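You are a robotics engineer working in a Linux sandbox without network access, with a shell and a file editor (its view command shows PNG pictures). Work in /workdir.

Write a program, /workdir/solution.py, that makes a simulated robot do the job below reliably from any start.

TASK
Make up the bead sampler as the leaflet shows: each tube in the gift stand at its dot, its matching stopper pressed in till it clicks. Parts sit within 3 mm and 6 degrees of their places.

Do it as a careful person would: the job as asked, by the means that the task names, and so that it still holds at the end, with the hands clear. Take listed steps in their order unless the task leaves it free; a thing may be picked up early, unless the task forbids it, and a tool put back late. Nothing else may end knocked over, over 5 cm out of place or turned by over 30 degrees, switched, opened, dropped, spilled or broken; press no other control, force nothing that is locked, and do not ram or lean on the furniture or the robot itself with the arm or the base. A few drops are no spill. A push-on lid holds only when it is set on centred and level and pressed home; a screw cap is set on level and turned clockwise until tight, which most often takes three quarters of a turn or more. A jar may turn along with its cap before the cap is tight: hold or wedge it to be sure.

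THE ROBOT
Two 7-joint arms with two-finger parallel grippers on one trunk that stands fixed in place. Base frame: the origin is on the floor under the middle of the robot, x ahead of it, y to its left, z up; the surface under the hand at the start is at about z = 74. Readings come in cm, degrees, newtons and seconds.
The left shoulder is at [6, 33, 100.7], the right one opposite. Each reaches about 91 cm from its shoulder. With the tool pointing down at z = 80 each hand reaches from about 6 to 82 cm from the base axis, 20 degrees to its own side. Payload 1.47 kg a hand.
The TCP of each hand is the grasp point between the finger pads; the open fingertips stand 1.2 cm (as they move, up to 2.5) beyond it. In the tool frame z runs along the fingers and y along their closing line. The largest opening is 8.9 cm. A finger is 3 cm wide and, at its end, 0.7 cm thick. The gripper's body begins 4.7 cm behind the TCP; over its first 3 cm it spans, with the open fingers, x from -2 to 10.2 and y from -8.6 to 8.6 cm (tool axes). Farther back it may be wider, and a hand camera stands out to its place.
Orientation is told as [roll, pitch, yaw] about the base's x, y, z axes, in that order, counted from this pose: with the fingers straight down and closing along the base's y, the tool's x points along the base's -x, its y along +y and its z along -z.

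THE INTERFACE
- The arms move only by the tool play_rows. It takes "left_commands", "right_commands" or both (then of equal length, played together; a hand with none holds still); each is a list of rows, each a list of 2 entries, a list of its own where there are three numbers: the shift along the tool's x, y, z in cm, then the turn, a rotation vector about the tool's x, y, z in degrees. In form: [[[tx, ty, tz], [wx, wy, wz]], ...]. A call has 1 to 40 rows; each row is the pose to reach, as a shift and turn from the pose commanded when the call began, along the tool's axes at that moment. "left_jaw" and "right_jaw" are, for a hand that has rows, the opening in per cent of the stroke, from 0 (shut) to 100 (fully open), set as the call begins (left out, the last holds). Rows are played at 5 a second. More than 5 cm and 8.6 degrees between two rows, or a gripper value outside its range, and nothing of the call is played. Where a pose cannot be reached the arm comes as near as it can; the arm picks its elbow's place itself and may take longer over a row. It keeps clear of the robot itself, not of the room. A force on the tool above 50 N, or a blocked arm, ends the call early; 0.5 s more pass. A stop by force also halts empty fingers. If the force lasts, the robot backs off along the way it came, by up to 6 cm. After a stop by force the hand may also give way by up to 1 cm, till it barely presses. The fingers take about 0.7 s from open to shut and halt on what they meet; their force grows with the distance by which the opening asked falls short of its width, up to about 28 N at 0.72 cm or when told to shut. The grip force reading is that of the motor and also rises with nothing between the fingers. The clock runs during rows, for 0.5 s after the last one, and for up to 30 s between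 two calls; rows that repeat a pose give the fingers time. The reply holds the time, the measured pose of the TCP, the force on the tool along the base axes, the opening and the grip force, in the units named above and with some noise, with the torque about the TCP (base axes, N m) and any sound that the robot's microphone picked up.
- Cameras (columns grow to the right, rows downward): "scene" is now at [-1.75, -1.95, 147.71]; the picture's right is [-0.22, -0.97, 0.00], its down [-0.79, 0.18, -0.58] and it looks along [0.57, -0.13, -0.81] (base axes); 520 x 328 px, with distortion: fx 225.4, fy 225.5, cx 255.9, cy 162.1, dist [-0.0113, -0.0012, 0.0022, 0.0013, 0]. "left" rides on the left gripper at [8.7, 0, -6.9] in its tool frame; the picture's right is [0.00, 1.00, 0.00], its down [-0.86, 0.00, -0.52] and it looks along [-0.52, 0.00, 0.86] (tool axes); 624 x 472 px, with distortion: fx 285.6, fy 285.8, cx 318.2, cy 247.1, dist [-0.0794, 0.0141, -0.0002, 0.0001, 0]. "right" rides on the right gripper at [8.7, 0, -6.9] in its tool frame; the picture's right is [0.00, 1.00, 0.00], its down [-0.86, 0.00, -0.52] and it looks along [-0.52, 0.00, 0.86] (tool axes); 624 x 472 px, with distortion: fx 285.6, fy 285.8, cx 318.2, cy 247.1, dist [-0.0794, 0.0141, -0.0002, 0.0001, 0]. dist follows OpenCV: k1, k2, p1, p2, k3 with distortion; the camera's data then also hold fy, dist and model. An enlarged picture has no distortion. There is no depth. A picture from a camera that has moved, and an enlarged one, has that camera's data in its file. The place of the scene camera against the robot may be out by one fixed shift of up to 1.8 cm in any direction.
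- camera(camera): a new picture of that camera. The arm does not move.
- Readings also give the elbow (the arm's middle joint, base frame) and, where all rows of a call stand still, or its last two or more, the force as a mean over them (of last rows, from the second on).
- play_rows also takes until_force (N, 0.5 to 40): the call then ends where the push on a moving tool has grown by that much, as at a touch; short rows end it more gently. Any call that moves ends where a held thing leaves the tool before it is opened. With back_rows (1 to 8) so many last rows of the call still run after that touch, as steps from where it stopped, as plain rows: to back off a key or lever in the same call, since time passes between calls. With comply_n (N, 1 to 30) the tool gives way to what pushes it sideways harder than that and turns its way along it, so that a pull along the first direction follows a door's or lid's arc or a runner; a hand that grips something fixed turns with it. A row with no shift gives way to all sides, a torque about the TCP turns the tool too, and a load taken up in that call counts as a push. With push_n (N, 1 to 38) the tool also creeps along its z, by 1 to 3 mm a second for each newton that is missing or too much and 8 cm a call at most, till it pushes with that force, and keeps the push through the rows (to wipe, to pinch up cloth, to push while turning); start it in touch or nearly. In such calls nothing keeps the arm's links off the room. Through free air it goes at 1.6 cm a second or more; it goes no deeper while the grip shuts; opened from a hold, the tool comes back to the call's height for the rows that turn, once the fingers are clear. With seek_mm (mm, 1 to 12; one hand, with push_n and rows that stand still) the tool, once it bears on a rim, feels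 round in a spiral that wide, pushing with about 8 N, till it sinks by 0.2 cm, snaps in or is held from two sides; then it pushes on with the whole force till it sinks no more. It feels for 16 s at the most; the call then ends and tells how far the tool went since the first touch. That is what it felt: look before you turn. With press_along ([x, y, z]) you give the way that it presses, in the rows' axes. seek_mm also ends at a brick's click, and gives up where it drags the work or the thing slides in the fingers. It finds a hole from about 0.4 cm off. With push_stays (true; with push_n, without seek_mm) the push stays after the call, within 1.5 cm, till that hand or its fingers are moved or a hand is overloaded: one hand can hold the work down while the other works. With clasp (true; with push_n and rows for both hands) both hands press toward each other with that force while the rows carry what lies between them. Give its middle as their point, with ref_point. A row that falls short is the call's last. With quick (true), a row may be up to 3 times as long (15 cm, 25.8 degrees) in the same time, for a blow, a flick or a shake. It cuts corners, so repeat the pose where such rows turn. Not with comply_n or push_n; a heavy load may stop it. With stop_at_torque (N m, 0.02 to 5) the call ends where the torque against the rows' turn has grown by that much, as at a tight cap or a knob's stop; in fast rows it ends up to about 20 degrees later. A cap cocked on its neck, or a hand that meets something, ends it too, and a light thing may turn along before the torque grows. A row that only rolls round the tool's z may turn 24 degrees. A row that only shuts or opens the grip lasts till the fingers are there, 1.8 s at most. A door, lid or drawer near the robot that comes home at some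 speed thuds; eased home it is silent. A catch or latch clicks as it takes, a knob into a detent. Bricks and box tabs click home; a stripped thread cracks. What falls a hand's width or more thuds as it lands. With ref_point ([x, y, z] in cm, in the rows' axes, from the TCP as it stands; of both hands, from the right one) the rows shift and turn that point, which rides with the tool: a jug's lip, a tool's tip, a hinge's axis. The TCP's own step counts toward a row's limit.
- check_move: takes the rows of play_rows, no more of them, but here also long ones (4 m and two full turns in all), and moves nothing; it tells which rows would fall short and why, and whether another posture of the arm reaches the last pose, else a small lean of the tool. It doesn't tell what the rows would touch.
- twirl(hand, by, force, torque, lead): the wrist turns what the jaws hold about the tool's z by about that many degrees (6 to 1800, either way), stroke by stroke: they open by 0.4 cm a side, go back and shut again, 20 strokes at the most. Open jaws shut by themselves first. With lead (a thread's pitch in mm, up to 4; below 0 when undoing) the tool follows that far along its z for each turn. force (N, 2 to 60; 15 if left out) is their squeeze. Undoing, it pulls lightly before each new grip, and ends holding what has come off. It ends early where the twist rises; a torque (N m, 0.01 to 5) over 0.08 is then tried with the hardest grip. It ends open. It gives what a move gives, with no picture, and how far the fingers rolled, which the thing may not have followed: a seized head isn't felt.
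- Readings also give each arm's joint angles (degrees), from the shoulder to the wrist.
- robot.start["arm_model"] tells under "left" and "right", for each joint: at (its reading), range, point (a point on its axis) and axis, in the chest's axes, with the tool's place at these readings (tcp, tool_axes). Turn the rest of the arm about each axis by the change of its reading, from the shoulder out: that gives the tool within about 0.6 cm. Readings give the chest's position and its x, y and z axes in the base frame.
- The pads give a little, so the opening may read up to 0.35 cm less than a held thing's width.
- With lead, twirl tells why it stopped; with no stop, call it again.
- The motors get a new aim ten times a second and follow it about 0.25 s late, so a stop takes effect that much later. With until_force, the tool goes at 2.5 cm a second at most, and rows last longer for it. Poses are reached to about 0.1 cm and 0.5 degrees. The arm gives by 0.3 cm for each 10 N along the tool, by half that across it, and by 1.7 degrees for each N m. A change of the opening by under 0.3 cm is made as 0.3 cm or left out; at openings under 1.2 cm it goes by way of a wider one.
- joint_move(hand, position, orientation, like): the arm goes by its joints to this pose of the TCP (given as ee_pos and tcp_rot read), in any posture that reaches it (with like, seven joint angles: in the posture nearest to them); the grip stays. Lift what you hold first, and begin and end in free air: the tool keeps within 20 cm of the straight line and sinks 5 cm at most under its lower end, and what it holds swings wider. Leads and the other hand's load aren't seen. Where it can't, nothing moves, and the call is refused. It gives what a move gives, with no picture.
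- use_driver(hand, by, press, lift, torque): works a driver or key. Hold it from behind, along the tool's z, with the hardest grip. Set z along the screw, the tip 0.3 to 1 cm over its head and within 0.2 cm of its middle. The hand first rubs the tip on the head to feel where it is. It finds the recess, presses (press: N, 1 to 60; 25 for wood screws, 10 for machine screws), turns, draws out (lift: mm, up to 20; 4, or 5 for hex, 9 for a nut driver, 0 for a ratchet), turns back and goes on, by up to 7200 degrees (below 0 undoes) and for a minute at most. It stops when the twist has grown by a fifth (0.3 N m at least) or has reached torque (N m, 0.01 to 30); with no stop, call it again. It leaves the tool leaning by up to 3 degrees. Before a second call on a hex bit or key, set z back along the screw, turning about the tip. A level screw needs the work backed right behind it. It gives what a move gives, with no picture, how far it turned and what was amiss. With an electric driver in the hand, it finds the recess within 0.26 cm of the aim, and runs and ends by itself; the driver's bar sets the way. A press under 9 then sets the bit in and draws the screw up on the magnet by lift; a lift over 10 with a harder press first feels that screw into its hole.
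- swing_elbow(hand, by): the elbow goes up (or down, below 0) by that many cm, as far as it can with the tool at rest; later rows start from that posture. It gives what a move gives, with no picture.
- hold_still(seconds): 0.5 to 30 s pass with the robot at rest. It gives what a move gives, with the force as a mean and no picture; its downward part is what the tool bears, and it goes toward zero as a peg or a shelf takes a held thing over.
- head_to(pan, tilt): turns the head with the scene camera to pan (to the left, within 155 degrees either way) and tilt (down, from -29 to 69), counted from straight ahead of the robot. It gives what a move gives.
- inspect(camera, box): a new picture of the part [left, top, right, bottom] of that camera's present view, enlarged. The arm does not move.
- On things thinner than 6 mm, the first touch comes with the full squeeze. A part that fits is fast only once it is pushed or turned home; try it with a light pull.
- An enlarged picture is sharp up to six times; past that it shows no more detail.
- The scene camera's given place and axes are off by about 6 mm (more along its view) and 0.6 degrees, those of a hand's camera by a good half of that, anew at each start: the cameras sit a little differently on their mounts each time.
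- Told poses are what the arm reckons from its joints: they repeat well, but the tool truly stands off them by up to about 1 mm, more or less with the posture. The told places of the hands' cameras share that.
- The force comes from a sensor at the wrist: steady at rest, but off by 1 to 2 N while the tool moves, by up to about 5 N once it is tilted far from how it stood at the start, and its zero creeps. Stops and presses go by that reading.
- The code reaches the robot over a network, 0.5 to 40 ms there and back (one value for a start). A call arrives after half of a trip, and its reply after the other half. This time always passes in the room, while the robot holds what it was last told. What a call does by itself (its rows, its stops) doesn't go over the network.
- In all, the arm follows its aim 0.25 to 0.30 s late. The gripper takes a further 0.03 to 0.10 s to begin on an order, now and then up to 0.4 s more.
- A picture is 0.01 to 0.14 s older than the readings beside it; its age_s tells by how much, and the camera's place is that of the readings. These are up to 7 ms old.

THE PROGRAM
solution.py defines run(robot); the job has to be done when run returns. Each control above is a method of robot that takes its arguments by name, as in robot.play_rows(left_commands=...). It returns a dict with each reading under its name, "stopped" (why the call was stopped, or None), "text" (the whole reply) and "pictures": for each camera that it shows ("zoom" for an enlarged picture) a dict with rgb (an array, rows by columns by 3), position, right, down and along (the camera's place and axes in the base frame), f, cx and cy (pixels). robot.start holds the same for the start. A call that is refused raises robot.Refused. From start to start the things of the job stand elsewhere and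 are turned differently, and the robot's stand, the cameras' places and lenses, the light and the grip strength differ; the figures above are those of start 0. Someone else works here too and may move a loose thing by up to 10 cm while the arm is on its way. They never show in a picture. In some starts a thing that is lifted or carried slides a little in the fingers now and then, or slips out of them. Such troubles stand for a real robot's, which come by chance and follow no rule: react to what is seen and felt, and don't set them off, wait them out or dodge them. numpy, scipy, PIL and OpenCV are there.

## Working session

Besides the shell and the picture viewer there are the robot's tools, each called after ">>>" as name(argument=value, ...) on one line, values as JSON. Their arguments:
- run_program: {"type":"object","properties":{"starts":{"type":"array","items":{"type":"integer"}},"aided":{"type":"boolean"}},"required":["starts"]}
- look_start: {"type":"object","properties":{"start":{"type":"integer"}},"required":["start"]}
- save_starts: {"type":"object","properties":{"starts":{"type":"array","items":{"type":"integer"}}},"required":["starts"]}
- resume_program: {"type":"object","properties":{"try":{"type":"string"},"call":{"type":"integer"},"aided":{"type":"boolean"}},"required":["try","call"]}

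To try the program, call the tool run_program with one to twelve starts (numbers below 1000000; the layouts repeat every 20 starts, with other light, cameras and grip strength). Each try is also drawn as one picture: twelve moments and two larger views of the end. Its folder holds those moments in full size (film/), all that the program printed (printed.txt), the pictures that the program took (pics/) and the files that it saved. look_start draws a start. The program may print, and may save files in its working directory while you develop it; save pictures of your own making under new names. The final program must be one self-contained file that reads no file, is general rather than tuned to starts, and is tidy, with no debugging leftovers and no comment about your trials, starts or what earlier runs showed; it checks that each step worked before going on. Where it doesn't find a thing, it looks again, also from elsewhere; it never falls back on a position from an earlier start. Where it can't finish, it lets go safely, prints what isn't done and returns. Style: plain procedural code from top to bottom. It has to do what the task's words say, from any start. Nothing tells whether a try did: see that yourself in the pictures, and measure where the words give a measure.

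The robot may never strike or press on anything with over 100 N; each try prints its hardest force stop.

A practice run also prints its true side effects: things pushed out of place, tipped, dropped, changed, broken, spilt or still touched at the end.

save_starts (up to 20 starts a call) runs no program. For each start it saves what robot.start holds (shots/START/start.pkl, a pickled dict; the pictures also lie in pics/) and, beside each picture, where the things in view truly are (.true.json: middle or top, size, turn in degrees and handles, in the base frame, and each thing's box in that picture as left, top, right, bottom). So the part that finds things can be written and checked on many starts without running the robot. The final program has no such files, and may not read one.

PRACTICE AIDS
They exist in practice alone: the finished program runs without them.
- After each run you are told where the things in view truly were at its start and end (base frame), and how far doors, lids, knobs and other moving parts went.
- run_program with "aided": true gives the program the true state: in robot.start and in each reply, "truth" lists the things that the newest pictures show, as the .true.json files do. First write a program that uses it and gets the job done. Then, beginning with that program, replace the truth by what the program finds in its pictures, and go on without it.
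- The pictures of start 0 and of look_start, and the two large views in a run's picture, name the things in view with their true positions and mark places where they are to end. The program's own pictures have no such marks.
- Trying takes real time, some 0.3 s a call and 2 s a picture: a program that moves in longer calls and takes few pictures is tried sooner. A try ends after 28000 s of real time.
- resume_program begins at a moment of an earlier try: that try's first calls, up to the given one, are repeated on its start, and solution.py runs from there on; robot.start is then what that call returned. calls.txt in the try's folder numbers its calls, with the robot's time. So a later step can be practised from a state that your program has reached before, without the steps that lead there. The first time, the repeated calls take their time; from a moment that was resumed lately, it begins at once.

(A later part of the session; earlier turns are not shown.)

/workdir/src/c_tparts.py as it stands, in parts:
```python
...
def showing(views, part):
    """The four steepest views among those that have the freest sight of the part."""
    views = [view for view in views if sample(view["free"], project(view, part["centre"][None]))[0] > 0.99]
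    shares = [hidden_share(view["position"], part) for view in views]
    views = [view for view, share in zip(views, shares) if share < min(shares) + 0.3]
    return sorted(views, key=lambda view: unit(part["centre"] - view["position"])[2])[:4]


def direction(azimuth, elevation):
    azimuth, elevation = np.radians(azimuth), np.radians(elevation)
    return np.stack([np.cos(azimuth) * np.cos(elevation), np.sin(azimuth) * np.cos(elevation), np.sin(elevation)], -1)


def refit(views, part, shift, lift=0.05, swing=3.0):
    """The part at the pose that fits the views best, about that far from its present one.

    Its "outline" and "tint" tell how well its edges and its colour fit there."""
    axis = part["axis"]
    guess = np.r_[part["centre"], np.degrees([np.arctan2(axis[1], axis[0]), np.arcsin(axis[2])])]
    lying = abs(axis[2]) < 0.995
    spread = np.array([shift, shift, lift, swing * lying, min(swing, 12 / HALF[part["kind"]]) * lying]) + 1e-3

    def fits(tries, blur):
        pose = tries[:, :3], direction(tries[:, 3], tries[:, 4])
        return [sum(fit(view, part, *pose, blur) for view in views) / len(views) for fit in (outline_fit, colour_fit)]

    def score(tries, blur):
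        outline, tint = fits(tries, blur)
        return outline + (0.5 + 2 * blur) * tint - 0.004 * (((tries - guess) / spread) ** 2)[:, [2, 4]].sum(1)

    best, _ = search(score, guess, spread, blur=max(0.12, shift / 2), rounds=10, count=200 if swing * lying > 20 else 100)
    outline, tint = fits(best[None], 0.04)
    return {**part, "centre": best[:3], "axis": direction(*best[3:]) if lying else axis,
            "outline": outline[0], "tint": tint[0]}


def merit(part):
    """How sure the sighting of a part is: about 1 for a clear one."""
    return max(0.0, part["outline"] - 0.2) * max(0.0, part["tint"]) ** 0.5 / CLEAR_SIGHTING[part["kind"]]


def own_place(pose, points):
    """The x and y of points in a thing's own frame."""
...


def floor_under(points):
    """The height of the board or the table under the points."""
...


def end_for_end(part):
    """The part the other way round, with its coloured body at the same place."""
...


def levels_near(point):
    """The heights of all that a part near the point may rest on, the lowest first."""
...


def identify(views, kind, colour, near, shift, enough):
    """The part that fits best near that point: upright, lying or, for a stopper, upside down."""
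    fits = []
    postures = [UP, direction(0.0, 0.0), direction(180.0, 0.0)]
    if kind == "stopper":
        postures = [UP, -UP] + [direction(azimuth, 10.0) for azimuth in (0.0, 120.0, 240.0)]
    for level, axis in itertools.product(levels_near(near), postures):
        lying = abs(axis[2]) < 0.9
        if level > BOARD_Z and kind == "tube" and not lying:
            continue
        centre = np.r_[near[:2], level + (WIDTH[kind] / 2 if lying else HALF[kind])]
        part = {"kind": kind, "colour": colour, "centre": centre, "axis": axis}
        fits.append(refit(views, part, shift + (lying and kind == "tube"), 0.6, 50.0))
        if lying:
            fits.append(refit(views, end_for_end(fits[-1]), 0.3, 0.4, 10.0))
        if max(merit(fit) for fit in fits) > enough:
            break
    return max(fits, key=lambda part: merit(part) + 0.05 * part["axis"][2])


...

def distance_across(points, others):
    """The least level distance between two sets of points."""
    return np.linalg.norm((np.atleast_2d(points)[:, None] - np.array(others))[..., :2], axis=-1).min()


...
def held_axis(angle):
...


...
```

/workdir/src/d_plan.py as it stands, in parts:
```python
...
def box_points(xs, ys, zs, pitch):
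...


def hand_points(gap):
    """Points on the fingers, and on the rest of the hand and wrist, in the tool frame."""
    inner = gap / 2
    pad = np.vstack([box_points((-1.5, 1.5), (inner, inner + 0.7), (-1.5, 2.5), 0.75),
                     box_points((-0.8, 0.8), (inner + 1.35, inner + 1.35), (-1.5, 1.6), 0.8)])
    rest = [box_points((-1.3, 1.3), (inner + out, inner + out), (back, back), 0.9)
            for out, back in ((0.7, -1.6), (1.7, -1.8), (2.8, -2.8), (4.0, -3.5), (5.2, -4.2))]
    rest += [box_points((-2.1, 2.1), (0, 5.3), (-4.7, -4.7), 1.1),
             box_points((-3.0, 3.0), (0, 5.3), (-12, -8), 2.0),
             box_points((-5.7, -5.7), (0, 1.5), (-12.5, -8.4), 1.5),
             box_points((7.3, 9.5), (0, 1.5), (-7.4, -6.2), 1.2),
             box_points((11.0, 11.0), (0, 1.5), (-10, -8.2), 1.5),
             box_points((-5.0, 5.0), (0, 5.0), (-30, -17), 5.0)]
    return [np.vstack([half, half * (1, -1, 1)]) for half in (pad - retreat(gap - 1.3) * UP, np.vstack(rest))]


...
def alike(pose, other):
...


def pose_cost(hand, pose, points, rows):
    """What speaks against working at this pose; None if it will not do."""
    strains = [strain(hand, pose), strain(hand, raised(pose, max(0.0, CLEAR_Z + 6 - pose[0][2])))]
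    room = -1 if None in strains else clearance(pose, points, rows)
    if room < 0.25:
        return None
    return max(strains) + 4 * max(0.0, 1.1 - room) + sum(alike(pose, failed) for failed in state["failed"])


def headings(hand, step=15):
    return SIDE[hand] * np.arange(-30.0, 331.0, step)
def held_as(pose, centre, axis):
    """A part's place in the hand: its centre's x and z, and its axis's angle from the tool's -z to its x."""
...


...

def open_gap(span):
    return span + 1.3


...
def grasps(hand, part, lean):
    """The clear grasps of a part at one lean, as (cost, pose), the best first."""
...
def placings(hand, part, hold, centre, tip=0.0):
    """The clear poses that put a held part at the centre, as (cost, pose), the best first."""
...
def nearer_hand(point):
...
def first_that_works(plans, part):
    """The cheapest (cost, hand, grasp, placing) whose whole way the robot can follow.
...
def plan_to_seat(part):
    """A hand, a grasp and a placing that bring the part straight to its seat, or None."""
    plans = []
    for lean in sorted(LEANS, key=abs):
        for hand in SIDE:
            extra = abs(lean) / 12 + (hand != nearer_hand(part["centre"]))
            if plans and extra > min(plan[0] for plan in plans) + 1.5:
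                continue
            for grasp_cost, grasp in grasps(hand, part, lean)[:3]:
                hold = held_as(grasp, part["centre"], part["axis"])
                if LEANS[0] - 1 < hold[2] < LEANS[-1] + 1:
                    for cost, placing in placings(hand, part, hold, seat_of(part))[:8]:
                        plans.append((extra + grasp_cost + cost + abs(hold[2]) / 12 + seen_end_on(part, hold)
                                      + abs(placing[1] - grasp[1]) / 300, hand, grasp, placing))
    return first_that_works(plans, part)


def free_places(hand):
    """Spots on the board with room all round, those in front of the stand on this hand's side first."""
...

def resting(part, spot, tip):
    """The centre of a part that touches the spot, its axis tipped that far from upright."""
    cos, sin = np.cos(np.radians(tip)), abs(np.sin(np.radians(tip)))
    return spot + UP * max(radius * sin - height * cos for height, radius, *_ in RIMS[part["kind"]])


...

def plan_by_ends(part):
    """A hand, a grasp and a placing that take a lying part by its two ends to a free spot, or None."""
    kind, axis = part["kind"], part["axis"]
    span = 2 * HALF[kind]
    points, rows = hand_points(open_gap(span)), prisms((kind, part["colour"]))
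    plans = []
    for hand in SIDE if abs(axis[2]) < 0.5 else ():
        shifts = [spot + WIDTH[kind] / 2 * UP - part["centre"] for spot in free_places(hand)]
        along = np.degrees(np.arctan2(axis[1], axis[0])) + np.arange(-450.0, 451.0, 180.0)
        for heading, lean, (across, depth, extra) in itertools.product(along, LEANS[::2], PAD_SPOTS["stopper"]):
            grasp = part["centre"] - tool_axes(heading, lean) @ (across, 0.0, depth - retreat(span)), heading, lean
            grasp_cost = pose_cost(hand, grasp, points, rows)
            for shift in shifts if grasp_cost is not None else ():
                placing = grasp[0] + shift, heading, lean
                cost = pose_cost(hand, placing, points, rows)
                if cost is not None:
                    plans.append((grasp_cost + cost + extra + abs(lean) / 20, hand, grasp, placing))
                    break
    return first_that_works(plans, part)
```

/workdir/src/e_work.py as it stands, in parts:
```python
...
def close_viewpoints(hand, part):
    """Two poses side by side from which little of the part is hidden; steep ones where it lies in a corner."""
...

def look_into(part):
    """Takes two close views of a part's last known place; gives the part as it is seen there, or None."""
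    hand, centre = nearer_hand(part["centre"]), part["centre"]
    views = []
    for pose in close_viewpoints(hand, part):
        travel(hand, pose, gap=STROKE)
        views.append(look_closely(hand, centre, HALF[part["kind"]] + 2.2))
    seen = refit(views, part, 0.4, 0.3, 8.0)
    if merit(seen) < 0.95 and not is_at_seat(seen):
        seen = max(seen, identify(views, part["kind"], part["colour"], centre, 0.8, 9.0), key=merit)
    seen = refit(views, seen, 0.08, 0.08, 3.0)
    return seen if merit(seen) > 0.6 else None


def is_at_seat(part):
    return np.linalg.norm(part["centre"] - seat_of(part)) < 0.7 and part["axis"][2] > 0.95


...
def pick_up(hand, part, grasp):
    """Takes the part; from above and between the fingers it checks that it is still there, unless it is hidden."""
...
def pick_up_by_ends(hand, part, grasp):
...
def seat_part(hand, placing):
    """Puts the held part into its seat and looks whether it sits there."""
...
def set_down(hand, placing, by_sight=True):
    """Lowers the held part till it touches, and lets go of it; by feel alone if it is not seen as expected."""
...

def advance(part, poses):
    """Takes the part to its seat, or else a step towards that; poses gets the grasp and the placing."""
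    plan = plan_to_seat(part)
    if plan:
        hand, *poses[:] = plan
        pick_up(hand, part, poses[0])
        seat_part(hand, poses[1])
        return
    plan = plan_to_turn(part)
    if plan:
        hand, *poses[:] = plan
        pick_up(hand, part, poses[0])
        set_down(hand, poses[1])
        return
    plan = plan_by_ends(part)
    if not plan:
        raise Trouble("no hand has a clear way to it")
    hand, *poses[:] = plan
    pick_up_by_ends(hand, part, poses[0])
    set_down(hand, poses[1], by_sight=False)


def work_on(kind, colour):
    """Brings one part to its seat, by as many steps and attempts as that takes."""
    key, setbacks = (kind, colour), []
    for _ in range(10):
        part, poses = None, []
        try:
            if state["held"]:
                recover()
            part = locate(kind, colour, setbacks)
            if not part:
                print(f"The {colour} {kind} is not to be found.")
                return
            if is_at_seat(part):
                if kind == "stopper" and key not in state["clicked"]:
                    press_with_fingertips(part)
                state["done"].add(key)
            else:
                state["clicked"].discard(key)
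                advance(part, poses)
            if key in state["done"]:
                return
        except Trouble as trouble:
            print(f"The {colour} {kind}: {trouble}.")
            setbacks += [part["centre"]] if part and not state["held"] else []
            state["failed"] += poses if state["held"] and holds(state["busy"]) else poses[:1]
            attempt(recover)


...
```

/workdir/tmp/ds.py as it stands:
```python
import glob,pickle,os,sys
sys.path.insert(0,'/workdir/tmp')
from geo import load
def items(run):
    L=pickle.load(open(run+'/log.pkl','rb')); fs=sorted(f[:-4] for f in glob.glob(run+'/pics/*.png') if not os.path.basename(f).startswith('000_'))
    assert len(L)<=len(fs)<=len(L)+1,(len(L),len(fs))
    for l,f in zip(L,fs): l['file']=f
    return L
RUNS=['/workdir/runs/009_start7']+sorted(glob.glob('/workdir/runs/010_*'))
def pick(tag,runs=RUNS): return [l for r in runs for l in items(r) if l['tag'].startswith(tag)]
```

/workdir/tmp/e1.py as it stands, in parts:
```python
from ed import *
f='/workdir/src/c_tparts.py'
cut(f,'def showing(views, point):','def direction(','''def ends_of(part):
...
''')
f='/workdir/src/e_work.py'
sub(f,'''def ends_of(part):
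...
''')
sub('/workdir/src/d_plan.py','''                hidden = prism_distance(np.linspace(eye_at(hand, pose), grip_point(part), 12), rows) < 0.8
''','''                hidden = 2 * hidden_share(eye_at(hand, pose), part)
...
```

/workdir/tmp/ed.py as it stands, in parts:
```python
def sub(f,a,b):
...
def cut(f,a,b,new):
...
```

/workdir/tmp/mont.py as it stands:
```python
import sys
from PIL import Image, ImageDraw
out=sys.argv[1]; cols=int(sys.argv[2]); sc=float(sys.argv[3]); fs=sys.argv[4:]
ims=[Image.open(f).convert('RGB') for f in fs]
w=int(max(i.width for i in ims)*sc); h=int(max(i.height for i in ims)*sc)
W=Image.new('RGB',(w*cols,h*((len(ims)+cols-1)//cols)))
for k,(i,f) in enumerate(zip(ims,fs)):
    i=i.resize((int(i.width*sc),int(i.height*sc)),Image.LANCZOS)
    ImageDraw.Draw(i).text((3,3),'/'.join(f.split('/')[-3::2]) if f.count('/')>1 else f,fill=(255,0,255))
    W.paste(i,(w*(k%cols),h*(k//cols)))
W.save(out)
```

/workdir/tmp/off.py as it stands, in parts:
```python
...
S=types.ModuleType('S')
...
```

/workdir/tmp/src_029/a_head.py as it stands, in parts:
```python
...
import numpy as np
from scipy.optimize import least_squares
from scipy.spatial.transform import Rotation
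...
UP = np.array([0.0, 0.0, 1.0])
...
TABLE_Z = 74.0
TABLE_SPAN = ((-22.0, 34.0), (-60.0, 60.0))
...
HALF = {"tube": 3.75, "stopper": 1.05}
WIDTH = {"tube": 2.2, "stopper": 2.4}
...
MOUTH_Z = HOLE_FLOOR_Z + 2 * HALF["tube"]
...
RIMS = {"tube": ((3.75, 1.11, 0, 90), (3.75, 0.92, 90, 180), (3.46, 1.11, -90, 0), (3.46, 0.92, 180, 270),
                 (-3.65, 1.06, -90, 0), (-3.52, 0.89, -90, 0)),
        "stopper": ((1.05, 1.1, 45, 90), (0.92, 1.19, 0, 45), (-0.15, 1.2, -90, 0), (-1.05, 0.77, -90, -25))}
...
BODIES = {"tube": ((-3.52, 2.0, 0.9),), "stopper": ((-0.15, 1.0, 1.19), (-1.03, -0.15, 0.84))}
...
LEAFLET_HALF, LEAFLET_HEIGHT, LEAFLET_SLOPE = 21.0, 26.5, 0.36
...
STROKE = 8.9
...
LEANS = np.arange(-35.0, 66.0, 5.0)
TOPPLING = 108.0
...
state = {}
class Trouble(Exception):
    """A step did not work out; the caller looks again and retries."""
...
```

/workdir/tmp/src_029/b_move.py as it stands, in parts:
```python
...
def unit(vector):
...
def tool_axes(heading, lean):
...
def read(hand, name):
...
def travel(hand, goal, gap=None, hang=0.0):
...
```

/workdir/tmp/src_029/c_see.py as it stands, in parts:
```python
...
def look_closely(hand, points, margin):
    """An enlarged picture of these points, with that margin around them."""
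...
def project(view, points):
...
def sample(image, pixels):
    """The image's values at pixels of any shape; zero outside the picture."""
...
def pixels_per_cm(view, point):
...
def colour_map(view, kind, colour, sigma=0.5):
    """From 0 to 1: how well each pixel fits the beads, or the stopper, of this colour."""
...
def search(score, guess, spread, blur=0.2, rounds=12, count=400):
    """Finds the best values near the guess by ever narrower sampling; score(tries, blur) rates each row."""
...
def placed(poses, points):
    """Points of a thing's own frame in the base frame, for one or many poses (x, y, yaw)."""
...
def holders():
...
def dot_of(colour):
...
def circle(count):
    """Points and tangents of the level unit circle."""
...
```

View /workdir/tmp/a.png

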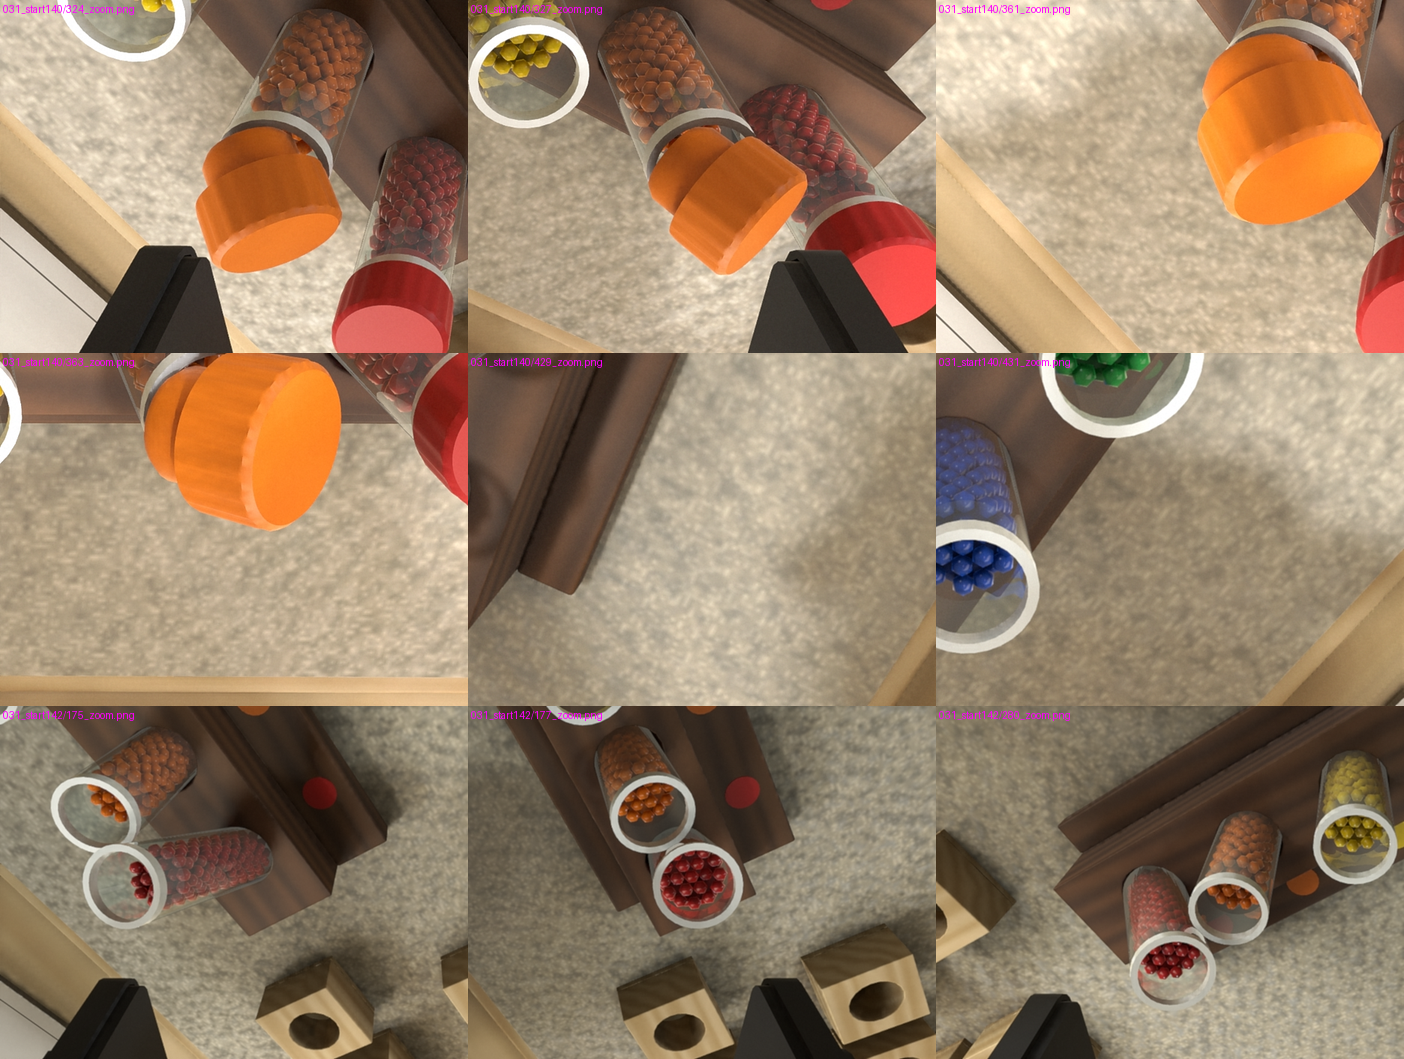

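```bash
cd /workdir; f(){ grep -v '^ *$' runs/031_start$1/printed.txt | awk "/$2/{p=1} p" | grep -v 'close_view\|see_opening' | cut -c1-150 | head -$3; echo ======; }; f 141 'DROP \(.stopper., .blue' 22; f 145 'The green tube: the left' 30; f 144 'DROP \(.stopper., .yellow' 22; f 129 'DROP \(.tube., .orange' 14
```

```text
DROP ('stopper', 'blue') [ 57.08 -11.32  88.62]
      #333 heard: thud
The blue stopper: test drop.
  #340 551s look_into None [4.5]
  #348 567s search_views blue stopper [ 53.08 -15.11  75.91] ax[0. 0. 1.] o0.79 t0.90 m0.97 [0.5]
  #353 576s look_into blue stopper [ 53.03 -15.18  76.44] ax[ 0.71  0.7  -0.  ] o0.76 t0.98 m0.95 [1.8]
  #354 576s plan_to_seat (right, ([ 53.95 -14.27  78.25], -135.24, -25.00), ([ 57.94 -12.23  84.94], -90.00, 65.02)) [1.0]
  #358 586s lower True [-0.02 -0.05  2.01] F[ 0.  -0.4 -0.4] [0.0]
The blue stopper: the hand touched something on its way down.
  #365 598s look_into blue stopper [ 53.01 -15.18  76.48] ax[ 0.71  0.71 -0.  ] o0.76 t0.98 m0.95 [1.6]
  #366 598s plan_to_seat (right, ([ 53.93 -14.26  78.3 ], -135.12, -25.00), ([ 57.94 -12.23  84.94], -90.00, 65.03)) [1.0]
  #370 608s lower True [-0.07 -0.03  1.38] F[-0.1 -0.4  0. ] [0.0]
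The blue stopper: the hand touched something on its way down.
  #377 620s look_into blue stopper [ 53.02 -15.17  76.46] ax[0.71 0.71 0.  ] o0.75 t0.98 m0.94 [1.8]
  #378 620s plan_to_seat (right, ([ 53.94 -14.26  78.28], -134.90, -25.00), ([ 57.94 -12.23  84.95], -90.00, 64.99)) [0.9]
  #382 629s lower True [0.09 0.01 1.93] F[-0.1 -0.3 -0.4] [0.0]
The blue stopper: the hand touched something on its way down.
  #393 648s search_views None [7.3]
  #402 671s search_views None [0.1]
  #412 688s search_views None [2.4]
  #420 702s search_views blue stopper [ 63.48 -13.34  75.77] ax[-0.47 -0.88  0.04] o0.67 t0.25 m0.41 [4.0]
  #426 718s look_into None [2.0]
======
The green tube: the left hand stopped: stopped in row 9 (left hand): the held thing left the tool; the commanded pose is now the measured one.
  #113 192s look_into None [3.6]
  #123 209s search_views green tube [56.23  3.89 76.5 ] ax[ 1.   -0.04  0.06] o0.36 t0.71 m0.42 [5.1]
  #128 222s look_into green tube [56.09  3.97 76.32] ax[ 1.   -0.02  0.01] o0.57 t0.75 m0.96 [0.5]
  #128 222s plan_to_seat None [0.6]
  #129 222s plan_to_turn (left, ([58.49  3.92 77.93], -1.29, 0.00), ([34.69  4.13 77.91], 90.00, 0.41)) [1.9]
  #131 228s refit pick_up green tube [56.08  4.   76.32] ax[ 1.   -0.02  0.01] o0.58 t0.69 m0.97 [0.2]
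  #133 233s lower False [-0.01  0.03 -0.06] F[ 0.   0.6 -0.2] [0.0]
  #134 233s fit_hold [  2.39   1.55 -89.29] -> [  2.46   1.48 -89.53] y-0.02 o0.68 [0.3]
  #137 240s fit_hold [  2.39   1.55 -89.29] -> [  2.37   1.71 -87.28] y0.00 o0.63 [0.3]
  #139 243s lower True [ 0.09 -0.03  1.41] F[-0.5  0.5  1. ] [0.0]
  #146 251s look_into green tube [34.77  1.65 76.34] ax[-0.01  1.    0.01] o0.58 t0.63 m0.90 [1.6]
  #146 251s plan_to_seat None [0.7]
  #147 251s plan_to_turn (left, ([34.74  4.05 77.96], 90.70, 0.00), ([34.65 15.73 77.91], 90.00, 0.57)) [2.1]
  #149 258s refit pick_up green tube [34.76  1.59 76.33] ax[-0.    1.    0.01] o0.58 t0.66 m0.94 [0.1]
  #151 262s lower False [ 0.01 -0.02 -0.05] F[-0.1  0.3 -0.1] [0.0]
  #152 262s fit_hold [  2.38   1.58 -89.59] -> [  2.4    1.61 -89.65] y0.03 o0.66 [0.3]
  #155 268s fit_hold [  2.38   1.58 -89.59] -> [  2.31   1.82 -87.  ] y0.09 o0.59 [0.3]
  #157 271s lower True [ 0.02 -0.03  1.46] F[ 0.3  0.5 -0.3] [0.0]
  #163 278s look_into green tube [34.64 13.27 76.27] ax[0.01 1.   0.02] o0.55 t0.72 m0.91 [1.8]
  #164 278s plan_to_seat (left, ([34.66 15.97 78.38], 269.64, -25.00), ([49.21 -9.32 82.49], 60.00, 63.97)) [0.8]
  #169 292s lower True [ 0.09 -0.06  1.68] F[1.3 1.  1.1] [0.0]
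The green tube: the hand touched something on its way down.
  #177 307s look_into green tube [36.07 16.1  76.28] ax[0.23 0.97 0.01] o0.58 t0.78 m1.03 [1.9]
  #177 307s plan_to_seat None [0.6]
  #178 307s plan_to_turn (left, ([36.44 17.68 78.25], 76.86, -5.00), ([34.69  3.37 78.26], 90.00, -4.32)) [1.5]
  #181 314s refit pick_up green tube [36.02 16.07 76.28] ax[0.23 0.97 0.02] o0.60 t0.80 m1.09 [0.2]
  #183 318s lower False [ 0.03 -0.05  0.03] F[-0.1  0.3  0. ] [0.0]
  #184 318s fit_hold [  1.76   1.84 -94.41] -> [  1.81   1.81 -94.94] y0.07 o0.70 [0.2]
  #188 325s fit_hold [  1.76   1.84 -94.41] -> [  1.75   1.96 -94.08] y0.09 o0.62 [0.3]
======
DROP ('stopper', 'yellow') [ 57.84 -12.31  88.77]
The yellow stopper: test drop.
  #313 518s look_into None [4.7]
  #321 534s search_views yellow stopper [ 59.08 -22.61  75.54] ax[0. 0. 1.] o0.89 t0.93 m1.14 [0.4]
  #326 543s look_into yellow stopper [ 59.08 -22.54  75.66] ax[0. 0. 1.] o0.77 t0.97 m0.96 [0.4]
  #327 543s plan_to_seat (right, ([ 59.08 -22.54  77.91], -120.00, 0.00), ([58.01 -6.89 85.9 ], -90.00, 0.00)) [2.5]
  #329 550s refit pick_up yellow stopper [ 59.09 -22.54  75.66] ax[0. 0. 1.] o0.72 t0.98 m0.88 [0.1]
  #331 554s lower False [-0.03  0.05 -0.02] F[ 0.2 -0.6  0.6] [0.0]
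  #332 554s fit_hold [-0.03  2.23  0.  ] -> [-0.03  2.23  3.6 ] y0.01 o0.54 [0.2]
  #335 558s fit_hold [-0.03  2.23  0.  ] -> [0.07 1.95 6.17] y0.00 o0.52 [0.2]
  #338 562s lower True [0.1  0.   1.09] F[ 0.3 -1.   0.4] [0.0]
  #341 565s fit_hold [0.07 1.95 6.17] -> [0.31 1.72 6.91] y-0.11 o0.62 [0.2]
  #344 569s lower True [ 0.03 -0.03  1.36] F[ 0.3 -0.9  0.3] [0.0]
  #347 571s fit_hold [0.31 1.72 6.91] -> [0.4  1.66 7.  ] y-0.08 o0.63 [0.2]
  #350 575s lower True [ 0.05 -0.06  1.45] F[ 0.3 -0.8  0.3] [0.0]
  #353 577s fit_hold [0.4  1.66 7.  ] -> [0.47 1.53 7.16] y-0.11 o0.65 [0.2]
  #356 581s lower True [ 0.06 -0.03  1.55] F[ 0.2 -1.   0.4] [0.0]
  #359 583s fit_hold [0.47 1.53 7.16] -> [0.42 1.61 7.06] y-0.08 o0.67 [0.2]
  #362 587s lower True [-0.01 -0.05  1.47] F[ 0.3 -1.2  0.3] [0.0]
  #365 589s fit_hold [0.42 1.61 7.06] -> [0.47 1.57 7.  ] y-0.08 o0.66 [0.2]
  #368 593s lower True [-0.   -0.01  1.51] F[ 0.2 -1.   0.3] [0.0]
  #371 595s fit_hold [0.47 1.57 7.  ] -> [0.47 1.55 7.08] y-0.06 o0.63 [0.2]
======
DROP ('tube', 'orange') [47.05  5.13 90.76]
The orange tube: test drop.
  #118 202s look_into orange tube [47.66  6.71 77.84] ax[ 0.09 -0.99  0.14] o0.50 t0.49 m0.64 [3.8]
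  #118 202s plan_to_seat None [1.0]
  #118 202s plan_to_turn None [1.9]
  #118 202s plan_by_ends None [0.7]
The orange tube: no hand has a clear way to it.
  #125 223s look_into None [3.8]
  #134 244s search_views orange tube [47.09  5.19 82.5 ] ax[0. 0. 1.] o0.87 t0.55 m1.51 [0.6]
  #139 252s look_into orange tube [47.06  5.16 82.6 ] ax[0. 0. 1.] o0.83 t0.73 m1.62 [0.5]
  #140 252s plan_to_seat (left, ([47.06  5.16 86.2 ], 90.00, 0.00), ([47.95  2.28 83.35], 90.00, 0.00)) [1.6]
  #142 257s refit pick_up orange tube [47.02  5.13 82.6 ] ax[0. 0. 1.] o0.86 t0.73 m1.72 [0.2]
  #144 261s lower False [ 0.04 -0.03 -0.05] F[ 0.2 -0.3  0.6] [0.0]
  #145 261s fit_hold [-0.05  3.55  0.2 ] -> [-0.04  3.57 -0.3 ] y0.07 o0.86 [0.3]
======
```

```bash
cd /workdir; grep -v '^ *$' runs/031_start145/printed.txt | awk "/#188 325s/{p=1} p" | grep -v 'close_view\|see_opening\|fit_hold\|refit' | cut -c1-150 | head -36; cd tmp; python3 pic.py 3 0.75 031_start141:351,353,356 031_start144:324,326,335 031_start145:161,163,167 2>&1 | tail -1; grep '^#35[4-9]' ../runs/031_start141/joints.txt | cut -c1-200
```

```text
  #190 328s lower True [-0.03 -0.03  1.48] F[-0.1  0.3 -0.5] [0.0]
  #198 337s look_into green tube [34.67  1.68 76.38] ax[-0.    1.    0.01] o0.60 t0.60 m0.94 [1.8]
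  #198 337s plan_to_seat None [0.9]
  #199 337s plan_to_turn (left, ([34.66  4.08 78.01], 90.22, 0.00), ([34.65 15.74 77.91], 90.00, 0.84)) [2.3]
  #204 350s lower False [0.03 0.02 0.  ] F[-0.1  0.4  0.1] [0.0]
  #211 359s lower True [ 0.07 -0.02  1.59] F[ 0.   0.2 -0.4] [0.0]
  #217 366s look_into green tube [34.71 13.37 76.3 ] ax[-0.01  1.    0.02] o0.59 t0.74 m1.02 [0.4]
  #218 366s plan_to_seat (left, ([34.68 16.07 78.4 ], 270.61, -25.00), ([49.21 -9.32 82.49], 60.00, 64.06)) [0.7]
  #223 378s lower True [ 0.07 -0.01  1.24] F[1.3 0.7 1.9] [0.0]
The green tube: the hand touched something on its way down.
  #231 394s look_into green tube [34.71 13.4  76.25] ax[-0.01  1.    0.02] o0.59 t0.73 m1.01 [0.4]
  #235 400s plan_to_seat (right, ([34.69 16.1  78.37], -89.54, -25.00), ([46.72 -9.64 82.5 ], -225.00, 63.79)) [0.7]
  #239 408s lower True [-0.02  0.06  1.37] F[ 0.5 -0.7  0.6] [0.0]
The green tube: the hand touched something on its way down.
  #251 429s search_views None [4.9]
  #261 450s search_views green tube [ 75.64 -32.28  75.5 ] ax[-0.9   0.43  0.06] o0.57 t0.46 m0.76 [2.5]
  #267 462s look_into None [1.6]
  #267 462s search_views None [2.9]
  #275 478s search_views None [2.8]
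  #283 492s search_views green tube [35.32 11.3  79.11] ax[0. 0. 1.] o0.64 t0.22 m0.64 [1.9]
  #289 503s look_into green tube [34.73 13.34 76.35] ax[-0.01  1.    0.01] o0.59 t0.71 m0.99 [1.5]
  #290 503s plan_to_seat (left, ([34.69 16.04 78.43], 270.77, -25.00), ([49.21 -9.31 82.47], 60.00, 64.45)) [0.7]
  #296 518s lower True [0.07 0.01 1.19] F[0.7 0.6 1.1] [0.0]
The green tube: the hand touched something on its way down.
  #308 540s search_views None [4.7]
  #318 562s search_views green tube [ 76.25 -32.61  75.21] ax[ 0.89 -0.45 -0.04] o0.63 t0.30 m0.71 [2.7]
  #324 574s look_into None [1.5]
  #324 574s search_views None [2.7]
  #332 590s search_views None [2.4]
  #340 604s search_views green tube [36.7  13.84 75.37] ax[-0.69  0.72  0.09] o0.82 t0.27 m0.97 [0.4]
  #347 614s look_into green tube [34.76 13.39 76.34] ax[-0.01  1.    0.  ] o0.58 t0.85 m1.06 [1.7]
  #350 621s plan_to_seat (right, ([34.73 16.09 78.41], -89.37, -25.00), ([46.72 -9.64 82.45], -225.00, 64.93)) [0.9]
  #354 629s lower True [0.02 0.03 1.31] F[ 0.  -0.5  0.5] [0.0]
The green tube: the hand touched something on its way down.
  #363 644s look_into yellow tube [37.88  8.58 78.98] ax[0. 0. 1.] o0.82 t0.54 m1.39 [0.5]
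  #364 644s plan_to_seat (left, ([37.88  8.58 82.58], 90.00, 0.00), ([48.19 -6.9  83.35], 90.00, 0.00)) [1.7]
#354 check every row is in reach
#355 play_ right n15 ([ 53.98 -14.36  84.22], -135.26, -24.90) j[ 13.  36.  16.  87. -16.  82. -11.] e[ 26. -27. 121.] F[ 0.  -0.1 -0.3] g4.72
#357 play_ right n2 ([ 53.92 -14.26  83.33], -135.30, -25.10) j[ 13.  37.  16.  87. -17.  82. -11.] e[ 27. -27. 121.] F[ 0.  -0.2  0.2] g3.73
#358 play_ right n12 ([ 53.93 -14.32  80.26], -135.30, -25.00) j[ 13.  40.  15.  89. -17.  78. -10.] e[ 28. -26. 120.] F[ 0.  -0.4 -0.4] g3.73
#359 play_ right n4 ([ 53.89 -14.27  89.99], -135.30, -25.00) j[ 13.  33.  16.  83. -15.  90. -13.] e[ 25. -27. 123.] F[-0.1 -0.1 -0.4] g3.73
```

View /workdir/tmp/a.png

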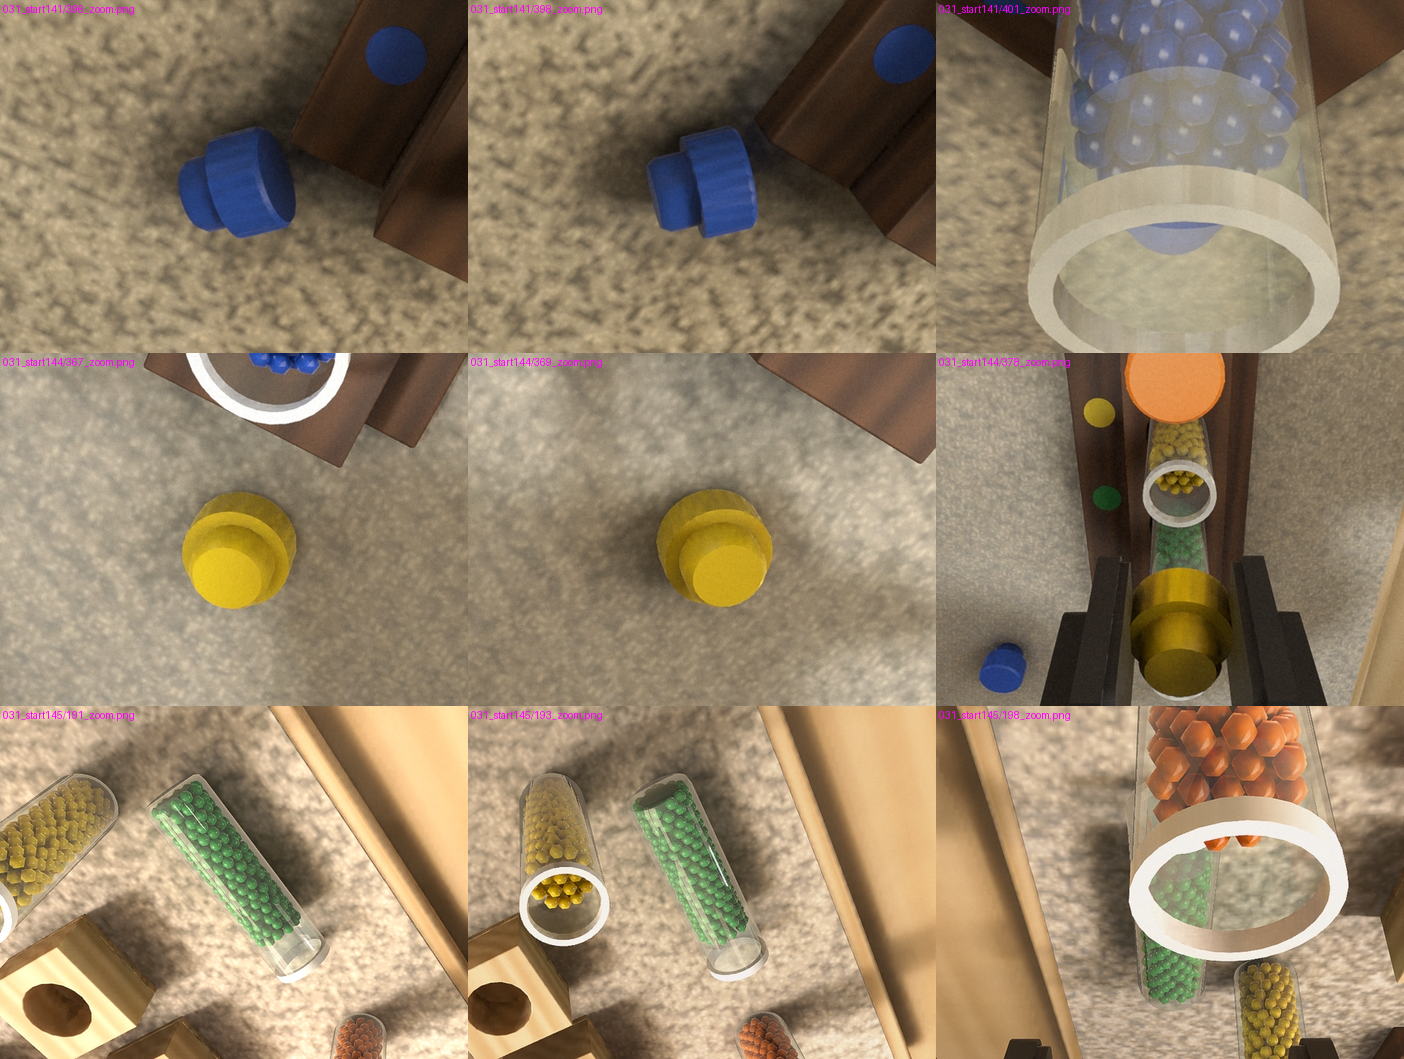

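```bash
cd /workdir/tmp; python3 - <<'EOF'
from off import *
ring,_=S.circle(72)
for tcp,h,l,top in (((53.93,-14.32,80.26),-135.3,-25,(57.9,-10.5,83.45)),((53.86,-14.29,79.68),-135.1,-25,(57.9,-10.5,83.45)),((54.03,-14.25,80.21),-134.9,-25,(57.9,-10.5,83.45)),
   ((34.75,15.91,80.06),269.6,-25,(35.2,21.6,82.7)),((34.75,16.06,79.64),270.6,-25,(35.2,21.6,82.7)),((34.67,16.16,79.74),-89.5,-25,(35.2,21.6,82.7))):
    A=S.tool_axes(h,l); P=(np.array(top)+1.11*ring-tcp)@A
    print(P[P[:,0].argmin()],P[P[:,0].argmax()])
EOF
grep -h 'lower True' ../runs/031_start141/printed.txt | sed -n '9,26p' | cut -c1-60 | tr '\n' ' '
```

```text
[ 2.64  0.08 -4.75] [ 4.65  0.07 -5.69]
[ 2.42  0.17 -5.29] [ 4.43  0.17 -6.23]
[ 2.51  0.09 -4.74] [ 4.52  0.1  -5.68]
[ 3.04  0.42 -4.33] [ 5.05  0.4  -5.27]
[ 2.72  0.5  -4.64] [ 4.73  0.52 -5.58]
[ 2.67  0.57 -4.51] [ 4.68  0.59 -5.45]
  #311 510s lower True [ 0.09 -0.05  0.67] F[0.2 0.1 0.4] [0   #358 586s lower True [-0.02 -0.05  2.01] F[ 0.  -0.4 -0.4]   #370 608s lower True [-0.07 -0.03  1.38] F[-0.1 -0.4  0. ]   #382 629s lower True [0.09 0.01 1.93] F[-0.1 -0.3 -0.4] [0   #443 750s lower True [0.06 0.01 2.05] F[-0.6 -0.6  1.2] [0   #513 887s lower True [0.08 0.04 1.86] F[ 0.1 -0.4 -0.1] [0   #583 1022s lower True [-0.03  0.05  1.94] F[ 0.3 -0.6 -0.3   #653 1158s lower True [-0.05 -0.06  1.32] F[ 0.4 -0.1  0.2   #723 1294s lower True [ 0.04 -0.01  2.28] F[ 0.4 -0.8  0.3   #788 1425s lower True [ 0.08 -0.04  2.16] F[ 0.  -0.7  0.4   #804 1451s lower True [-0.    0.    2.19] F[ 0.  -0.5  0.6   #816 1472s lower True [0.05 0.04 2.15] F[-0.1 -0.7  1. ] [   #828 1492s lower True [0.04 0.04 2.2 ] F[ 0.2 -1.   1.2] [   #898 1633s lower True [0.02 0.03 2.11] F[ 0.2 -1.2  0.8] [   #968 1768s lower True [0.07 0.   1.97] F[ 0.4 -0.9  0.9] [   #1033 1892s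 lower True [0.07 0.02 2.03] F[ 0.4 -1.   0.9]    #1102 2021s lower True [0.01 0.03 2.04] F[ 0.3 -1.   1.1]    #1172 2157s lower True [0.01 0.03 2.01] F[ 0.4 -1.1  1.4]  
```

```bash
cd /workdir; cat > tmp/e2.py <<'EOF'
from ed import *
f='/workdir/src/a_head.py'
sub(f,'from scipy.optimize import','from scipy.ndimage import gaussian_filter\nfrom scipy.optimize import')
f='/workdir/src/c_tparts.py'
sub(f,'def refit(views, part, shift, lift=0.05, swing=3.0):','def refit(views, part, shift, lift=0.05, swing=3.0, tilt=None):')
sub(f,'''    spread = np.array([shift, shift, lift, swing * lying, min(swing, 12 / HALF[part["kind"]]) * lying]) + 1e-3
''','''    tilt = tilt or min(swing, 12 / HALF[part["kind"]])
    spread = np.array([shift, shift, lift, swing * lying, tilt * lying]) + 1e-3
''')
cut(f,'def identify(views','def distance_across(','''def body_middle(views, kind, colour, near):
    """The middle of the largest body of this colour on which the views agree, over that point."""
    across = np.arange(-3.2, 3.3, 0.4)
    grid = np.stack(np.meshgrid(near[0] + across, near[1] + across, np.arange(TABLE_Z, MOUTH_Z + 3, 0.4)), -1)
    inside = np.prod([0.1 + sample(colour_map(view, kind, colour, 2.0), project(view, grid)) for view in views], 0)
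    return grid.reshape(-1, 3)[gaussian_filter(inside, 2.0, mode="constant").argmax()]


def resting_fits(views, part, shift):
    """Fits of a part that stands or lies on something level near its centre."""
    kind, near = part["kind"], part["centre"]
    postures = [UP, direction(0.0, 0.0), direction(180.0, 0.0)]
    if kind == "stopper":
        postures = [UP] + [direction(azimuth, 10.0) for azimuth in (0.0, 120.0, 240.0)]
    for level, axis in itertools.product(levels_near(near), postures):
        lying = axis[2] < 0.9
        centre = np.r_[near[:2], level + (WIDTH[kind] / 2 if lying else HALF[kind])]
        yield refit(views, {**part, "centre": centre, "axis": axis}, shift + (lying and kind == "tube"), 0.6, 50.0)


def perched_fits(views, part):
    """Fits of a part that may lean any way, at any height over its centre."""
    middle = body_middle(views, part["kind"], part["colour"], part["centre"])
    low, high, _ = BODIES[part["kind"]][0]
    for elevation, azimuth in itertools.product((60.0, 5.0), (0.0, 120.0, 240.0)):
        axis = direction(azimuth, elevation)
        yield refit(views, {**part, "centre": middle - (low + high) / 2 * axis, "axis": axis}, 0.5, 0.6, 45.0, 18.0)


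def lowest_point(kind, rise):
    """How far below its centre a part reaches when its axis rises by that sine."""
    return max(radius * np.sqrt(max(0.0, 1 - rise ** 2)) - height * rise for height, radius, *_ in RIMS[kind])


def likelihood(part):
    """The merit of a sighting, less if the part would be sunk into the board, and more if it is upright."""
    sunk = floor_under(part["centre"]) + lowest_point(part["kind"], part["axis"][2]) - part["centre"][2]
    return merit(part) - max(0.0, min(sunk, 1.0) - 0.4) + 0.08 * (part["axis"][2] == 1)


def either_way(views, part):
    """The likelier of a fitted part and the same part turned end for end."""
    if part["kind"] == "tube" and part["axis"][2] > 0.5:
        return part
    return max(part, refit(views, end_for_end(part), 0.3, 0.4, 10.0), key=likelihood)


def identify(views, part, shift, enough):
    """The likeliest fit of a part near its centre, whatever its posture; a fit that is good enough ends the search."""
    fits = []
    for fit in itertools.chain(resting_fits(views, part, shift), perched_fits(views, part)):
        fits.append(either_way(views, fit) if merit(fit) > 0.25 else fit)
        if likelihood(fits[-1]) > enough:
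            break
    return max(fits, key=likelihood)


def spots(views, kind, colour):
    """Points over the table at which the views agree on a patch of this colour, the likeliest first."""
    grid = placed(state["board"], box_points(*TABLE_SPAN, (0, 0), 0.6)[::2])
    own = own_place(state["leaflet"], grid)
    grid = grid[(own[:, 0] < -0.5) | (abs(own[:, 1]) > LEAFLET_HALF + 1)]
    grid[:, 2] = floor_under(grid)
    grid = np.vstack([grid + height * UP for height in (1.2, 3.2, 5.2, 7.2, 9.0)])
    pixels = [project(view, grid) for view in views]
    seen = 0.6 + sum(sample(view["free"], at) for view, at in zip(views, pixels))
    tints = [sample(colour_map(view, kind, colour, 4.0) - colour_map(view, kind, colour, 16.0), at) / seen
             for view, at in zip(views, pixels)]
    found = []
    while len(found) < 7 and sum(tints).max() > 0.06:
        best = sum(tints).argmax()
        found.append(grid[best])
        for view, at, tint in zip(views, pixels, tints):
            tint[np.linalg.norm(at - at[best], axis=1) < 2.0 * pixels_per_cm(view, grid[best])] = 0
    return found


def body_line(part):
    """Points along the axis of a part's coloured body."""
    return part["centre"] + np.linspace(*BODIES[part["kind"]][0][:2], 5)[:, None] * part["axis"]


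def search_views(views, kind, colour, ruled_out=()):
    """The best sighting of a part in wide views, away from the things that look like it; or None."""
    others = [dot_of(colour), *ruled_out, *(holders() if kind == "stopper" else ())]
    for key, part in state["parts"].items():
        others += list(body_line(part)) if key[1] == colour and key[0] != kind else []

    def is_new(points):
        return np.linalg.norm(np.atleast_2d(points)[:, None] - others, axis=-1).min() > 1.6

    best = None
    for spot in filter(is_new, spots(views, kind, colour)):
        probe = {"kind": kind, "colour": colour, "centre": spot, "axis": UP}
        if showing(views, probe):
            part = identify(showing(views, probe), probe, 0.6, 0.7)
            if is_new(body_line(part)) and merit(part) > (merit(best) if best else 0.25):
                best = part
                if merit(best) > 0.7:
                    break
    return best


''')
f='/workdir/src/d_plan.py'
sub(f,'''             box_points((-3.0, 3.0), (0, 5.3), (-12, -8), 2.0),
''','''             box_points((3.0, 6.3), (0, 1.6), (-4.9, -4.9), 1.2),
             box_points((-3.0, 3.0), (0, 5.3), (-12, -8), 2.0),
''')
sub(f,'''def pose_cost(hand''','''def failures(pose):
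    return sum(alike(pose, failed) for failed in state["failed"])


def pose_cost(hand''')
sub(f,' + sum(alike(pose, failed) for failed in state["failed"])\n\n\ndef headings',' + failures(pose)\n\n\ndef headings')
sub(f,'''def open_gap(span)''','''def can_turn(hold, tip=0.0):
    """Whether the hand can lean far enough to bring a part so held to that tip from upright."""
    return LEANS[0] - 2 < hold[2] - tip < LEANS[-1] + 2


def open_gap(span)''')
sub(f,'if LEANS[0] - 1 < hold[2] < LEANS[-1] + 1:','if can_turn(hold):')
cut(f,'def resting(part','def plan_by_ends','''def can_be_stood_up(part, spot, axis):
    """Whether a part that comes to lie at the spot, along that axis, can be taken so as to turn it upright."""
    laid = {**part, "centre": spot + WIDTH[part["kind"]] / 2 * UP, "axis": unit(axis * (1, 1, 0))}
    return any(can_turn(held_as(grasp, laid["centre"], laid["axis"])) and cost < 2.0
               for hand in SIDE for cost, grasp in grasps(hand, laid, -30.0))


def set_downs(hand, part, hold, tips):
    """Clear poses that set a held part down on the board at one of these tips, as (cost, pose), the best first."""
    tips = [tip + 360 * round((hold[2] - tip) / 360) for tip in tips]
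    found = []
    for spot, tip in itertools.product(free_places(hand), [tip for tip in tips if can_turn(hold, tip)]):
        for drop in (0.0, 0.25, 0.5):
            centre = spot + (lowest_point(part["kind"], np.cos(np.radians(tip))) + drop) * UP
            options = placings(hand, part, hold, centre, tip)
            for cost, pose in options[:10]:
                awkward = tip % 180 and not can_be_stood_up(part, spot, tool_axes(*pose[1:]) @ held_axis(hold[2]))
                found.append((cost + 3 * drop + abs(pose[2]) / 40 + 3 * bool(awkward), pose))
            if options:
                break
        if sum(cost < 3 for cost, _ in found) >= 6:
            break
    return sorted(found, key=lambda option: option[0])


def plan_to_turn(part):
    """A hand, a grasp and a placing that leave the part handier: stood up or else laid down; or None."""
    for tips in [(TOPPLING, -TOPPLING)] if part["axis"][2] < -0.7 else [(0.0,), (90.0, -90.0)]:
        for hand in sorted(SIDE, key=lambda hand: hand != nearer_hand(part["centre"])):
            options = [(cost + abs(lean) / 40, grasp) for lean in LEANS for cost, grasp in grasps(hand, part, lean)[:2]]
            plans = []
            for grasp_cost, grasp in sorted(options, key=lambda option: option[0]):
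                hold = held_as(grasp, part["centre"], part["axis"])
                if len(plans) < 12:
                    plans += [(grasp_cost + cost, hand, grasp, placing)
                              for cost, placing in set_downs(hand, part, hold, tips)[:3]]
            plan = first_that_works(plans, part)
            if plan:
                return plan
    return None


''')
s=open(f).read()
s=s.rstrip('\n')+'''


def best_plan(part):
    """The most direct plan whose poses have not failed twice, else the one that has failed least, with its planner."""
    plans = []
    for planner in (plan_to_seat, plan_to_turn, plan_by_ends):
        plan = planner(part)
        if plan:
            plans.append((max(failures(pose) for pose in plan[1:]), planner, *plan))
            if plans[-1][0] < 2:
                break
    if not plans:
        raise Trouble("no hand has a clear way to it")
    return min(plans, key=lambda plan: plan[0])[1:]
'''
open(f,'w').write(s)
f='/workdir/src/e_work.py'
cut(f,'def look_into(part):','def is_at_seat(','''def closest_fit(views, part):
    """The part as these close views show it: as expected if that fits well, else in any posture."""
    seen = either_way(views, refit(views, part, 0.4, 0.3, 8.0))
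    if likelihood(seen) < (0.75 if is_at_seat(seen) else 1.0):
        seen = max(seen, identify(views, part, 0.8, np.inf), key=likelihood)
    return refit(views, seen, 0.08, 0.08, 3.0)


def look_into(part):
    """Takes two close views of a part's last known place, and two more if it seems to be next to that.

    Gives the part as it is seen, or None."""
    for _ in range(2):
        hand, centre, views = nearer_hand(part["centre"]), part["centre"], []
        for pose in close_viewpoints(hand, part):
            travel(hand, pose, gap=STROKE)
            views.append(look_closely(hand, centre, HALF[part["kind"]] + 2.2))
        part = closest_fit(views, part)
        if merit(part) < 0.35 or np.linalg.norm(part["centre"] - centre) < 1.5:
            break
    return part if merit(part) > 0.6 else None


''')
cut(f,'def advance(part, poses):','def work_on(','''def advance(part, poses):
    """Takes the part to its seat, or else a step towards that; poses gets the grasp and the placing."""
    planner, hand, *poses[:] = best_plan(part)
    if planner is plan_by_ends:
        pick_up_by_ends(hand, part, poses[0])
    else:
        pick_up(hand, part, poses[0])
    if planner is plan_to_seat:
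        seat_part(hand, poses[1])
    else:
        set_down(hand, poses[1], by_sight=planner is plan_to_turn)
        state["failed"].append(poses[1])


''')
EOF
cd tmp && python3 e2.py && cd .. && sh build.sh; cat tmp/t21.py | head -20
```

```text
from rep import *
import pic
def files2(run):
    L=pickle.load(open(f'/workdir/runs/{run}/log.pkl','rb'))
    F=sorted(glob.glob(f'/workdir/runs/{run}/pics/*.png'),key=lambda f:int(os.path.basename(f).split('_')[0]))
    F=[f for f in F if not os.path.basename(f).startswith('000')]
    for l,f in zip(L,F[-len(L):]): l['file']=f
    return L
import rep; rep.files=files2
if __name__=='__main__':
    run='029_start145'
    A=pickle.load(open(f'/workdir/runs/{run}/fits.pkl','rb'))
    for name,by,n,a,r in A:
        if n==[195,197] or (isinstance(n,list) and max(n)<186 and min(n)>180 and abs(r['centre'][1]+19.7)<3): print(by,n,d(r))
    ims=[get(run,n)['rgb'] for n in (195,197)]
    sheet(ims,2)
```

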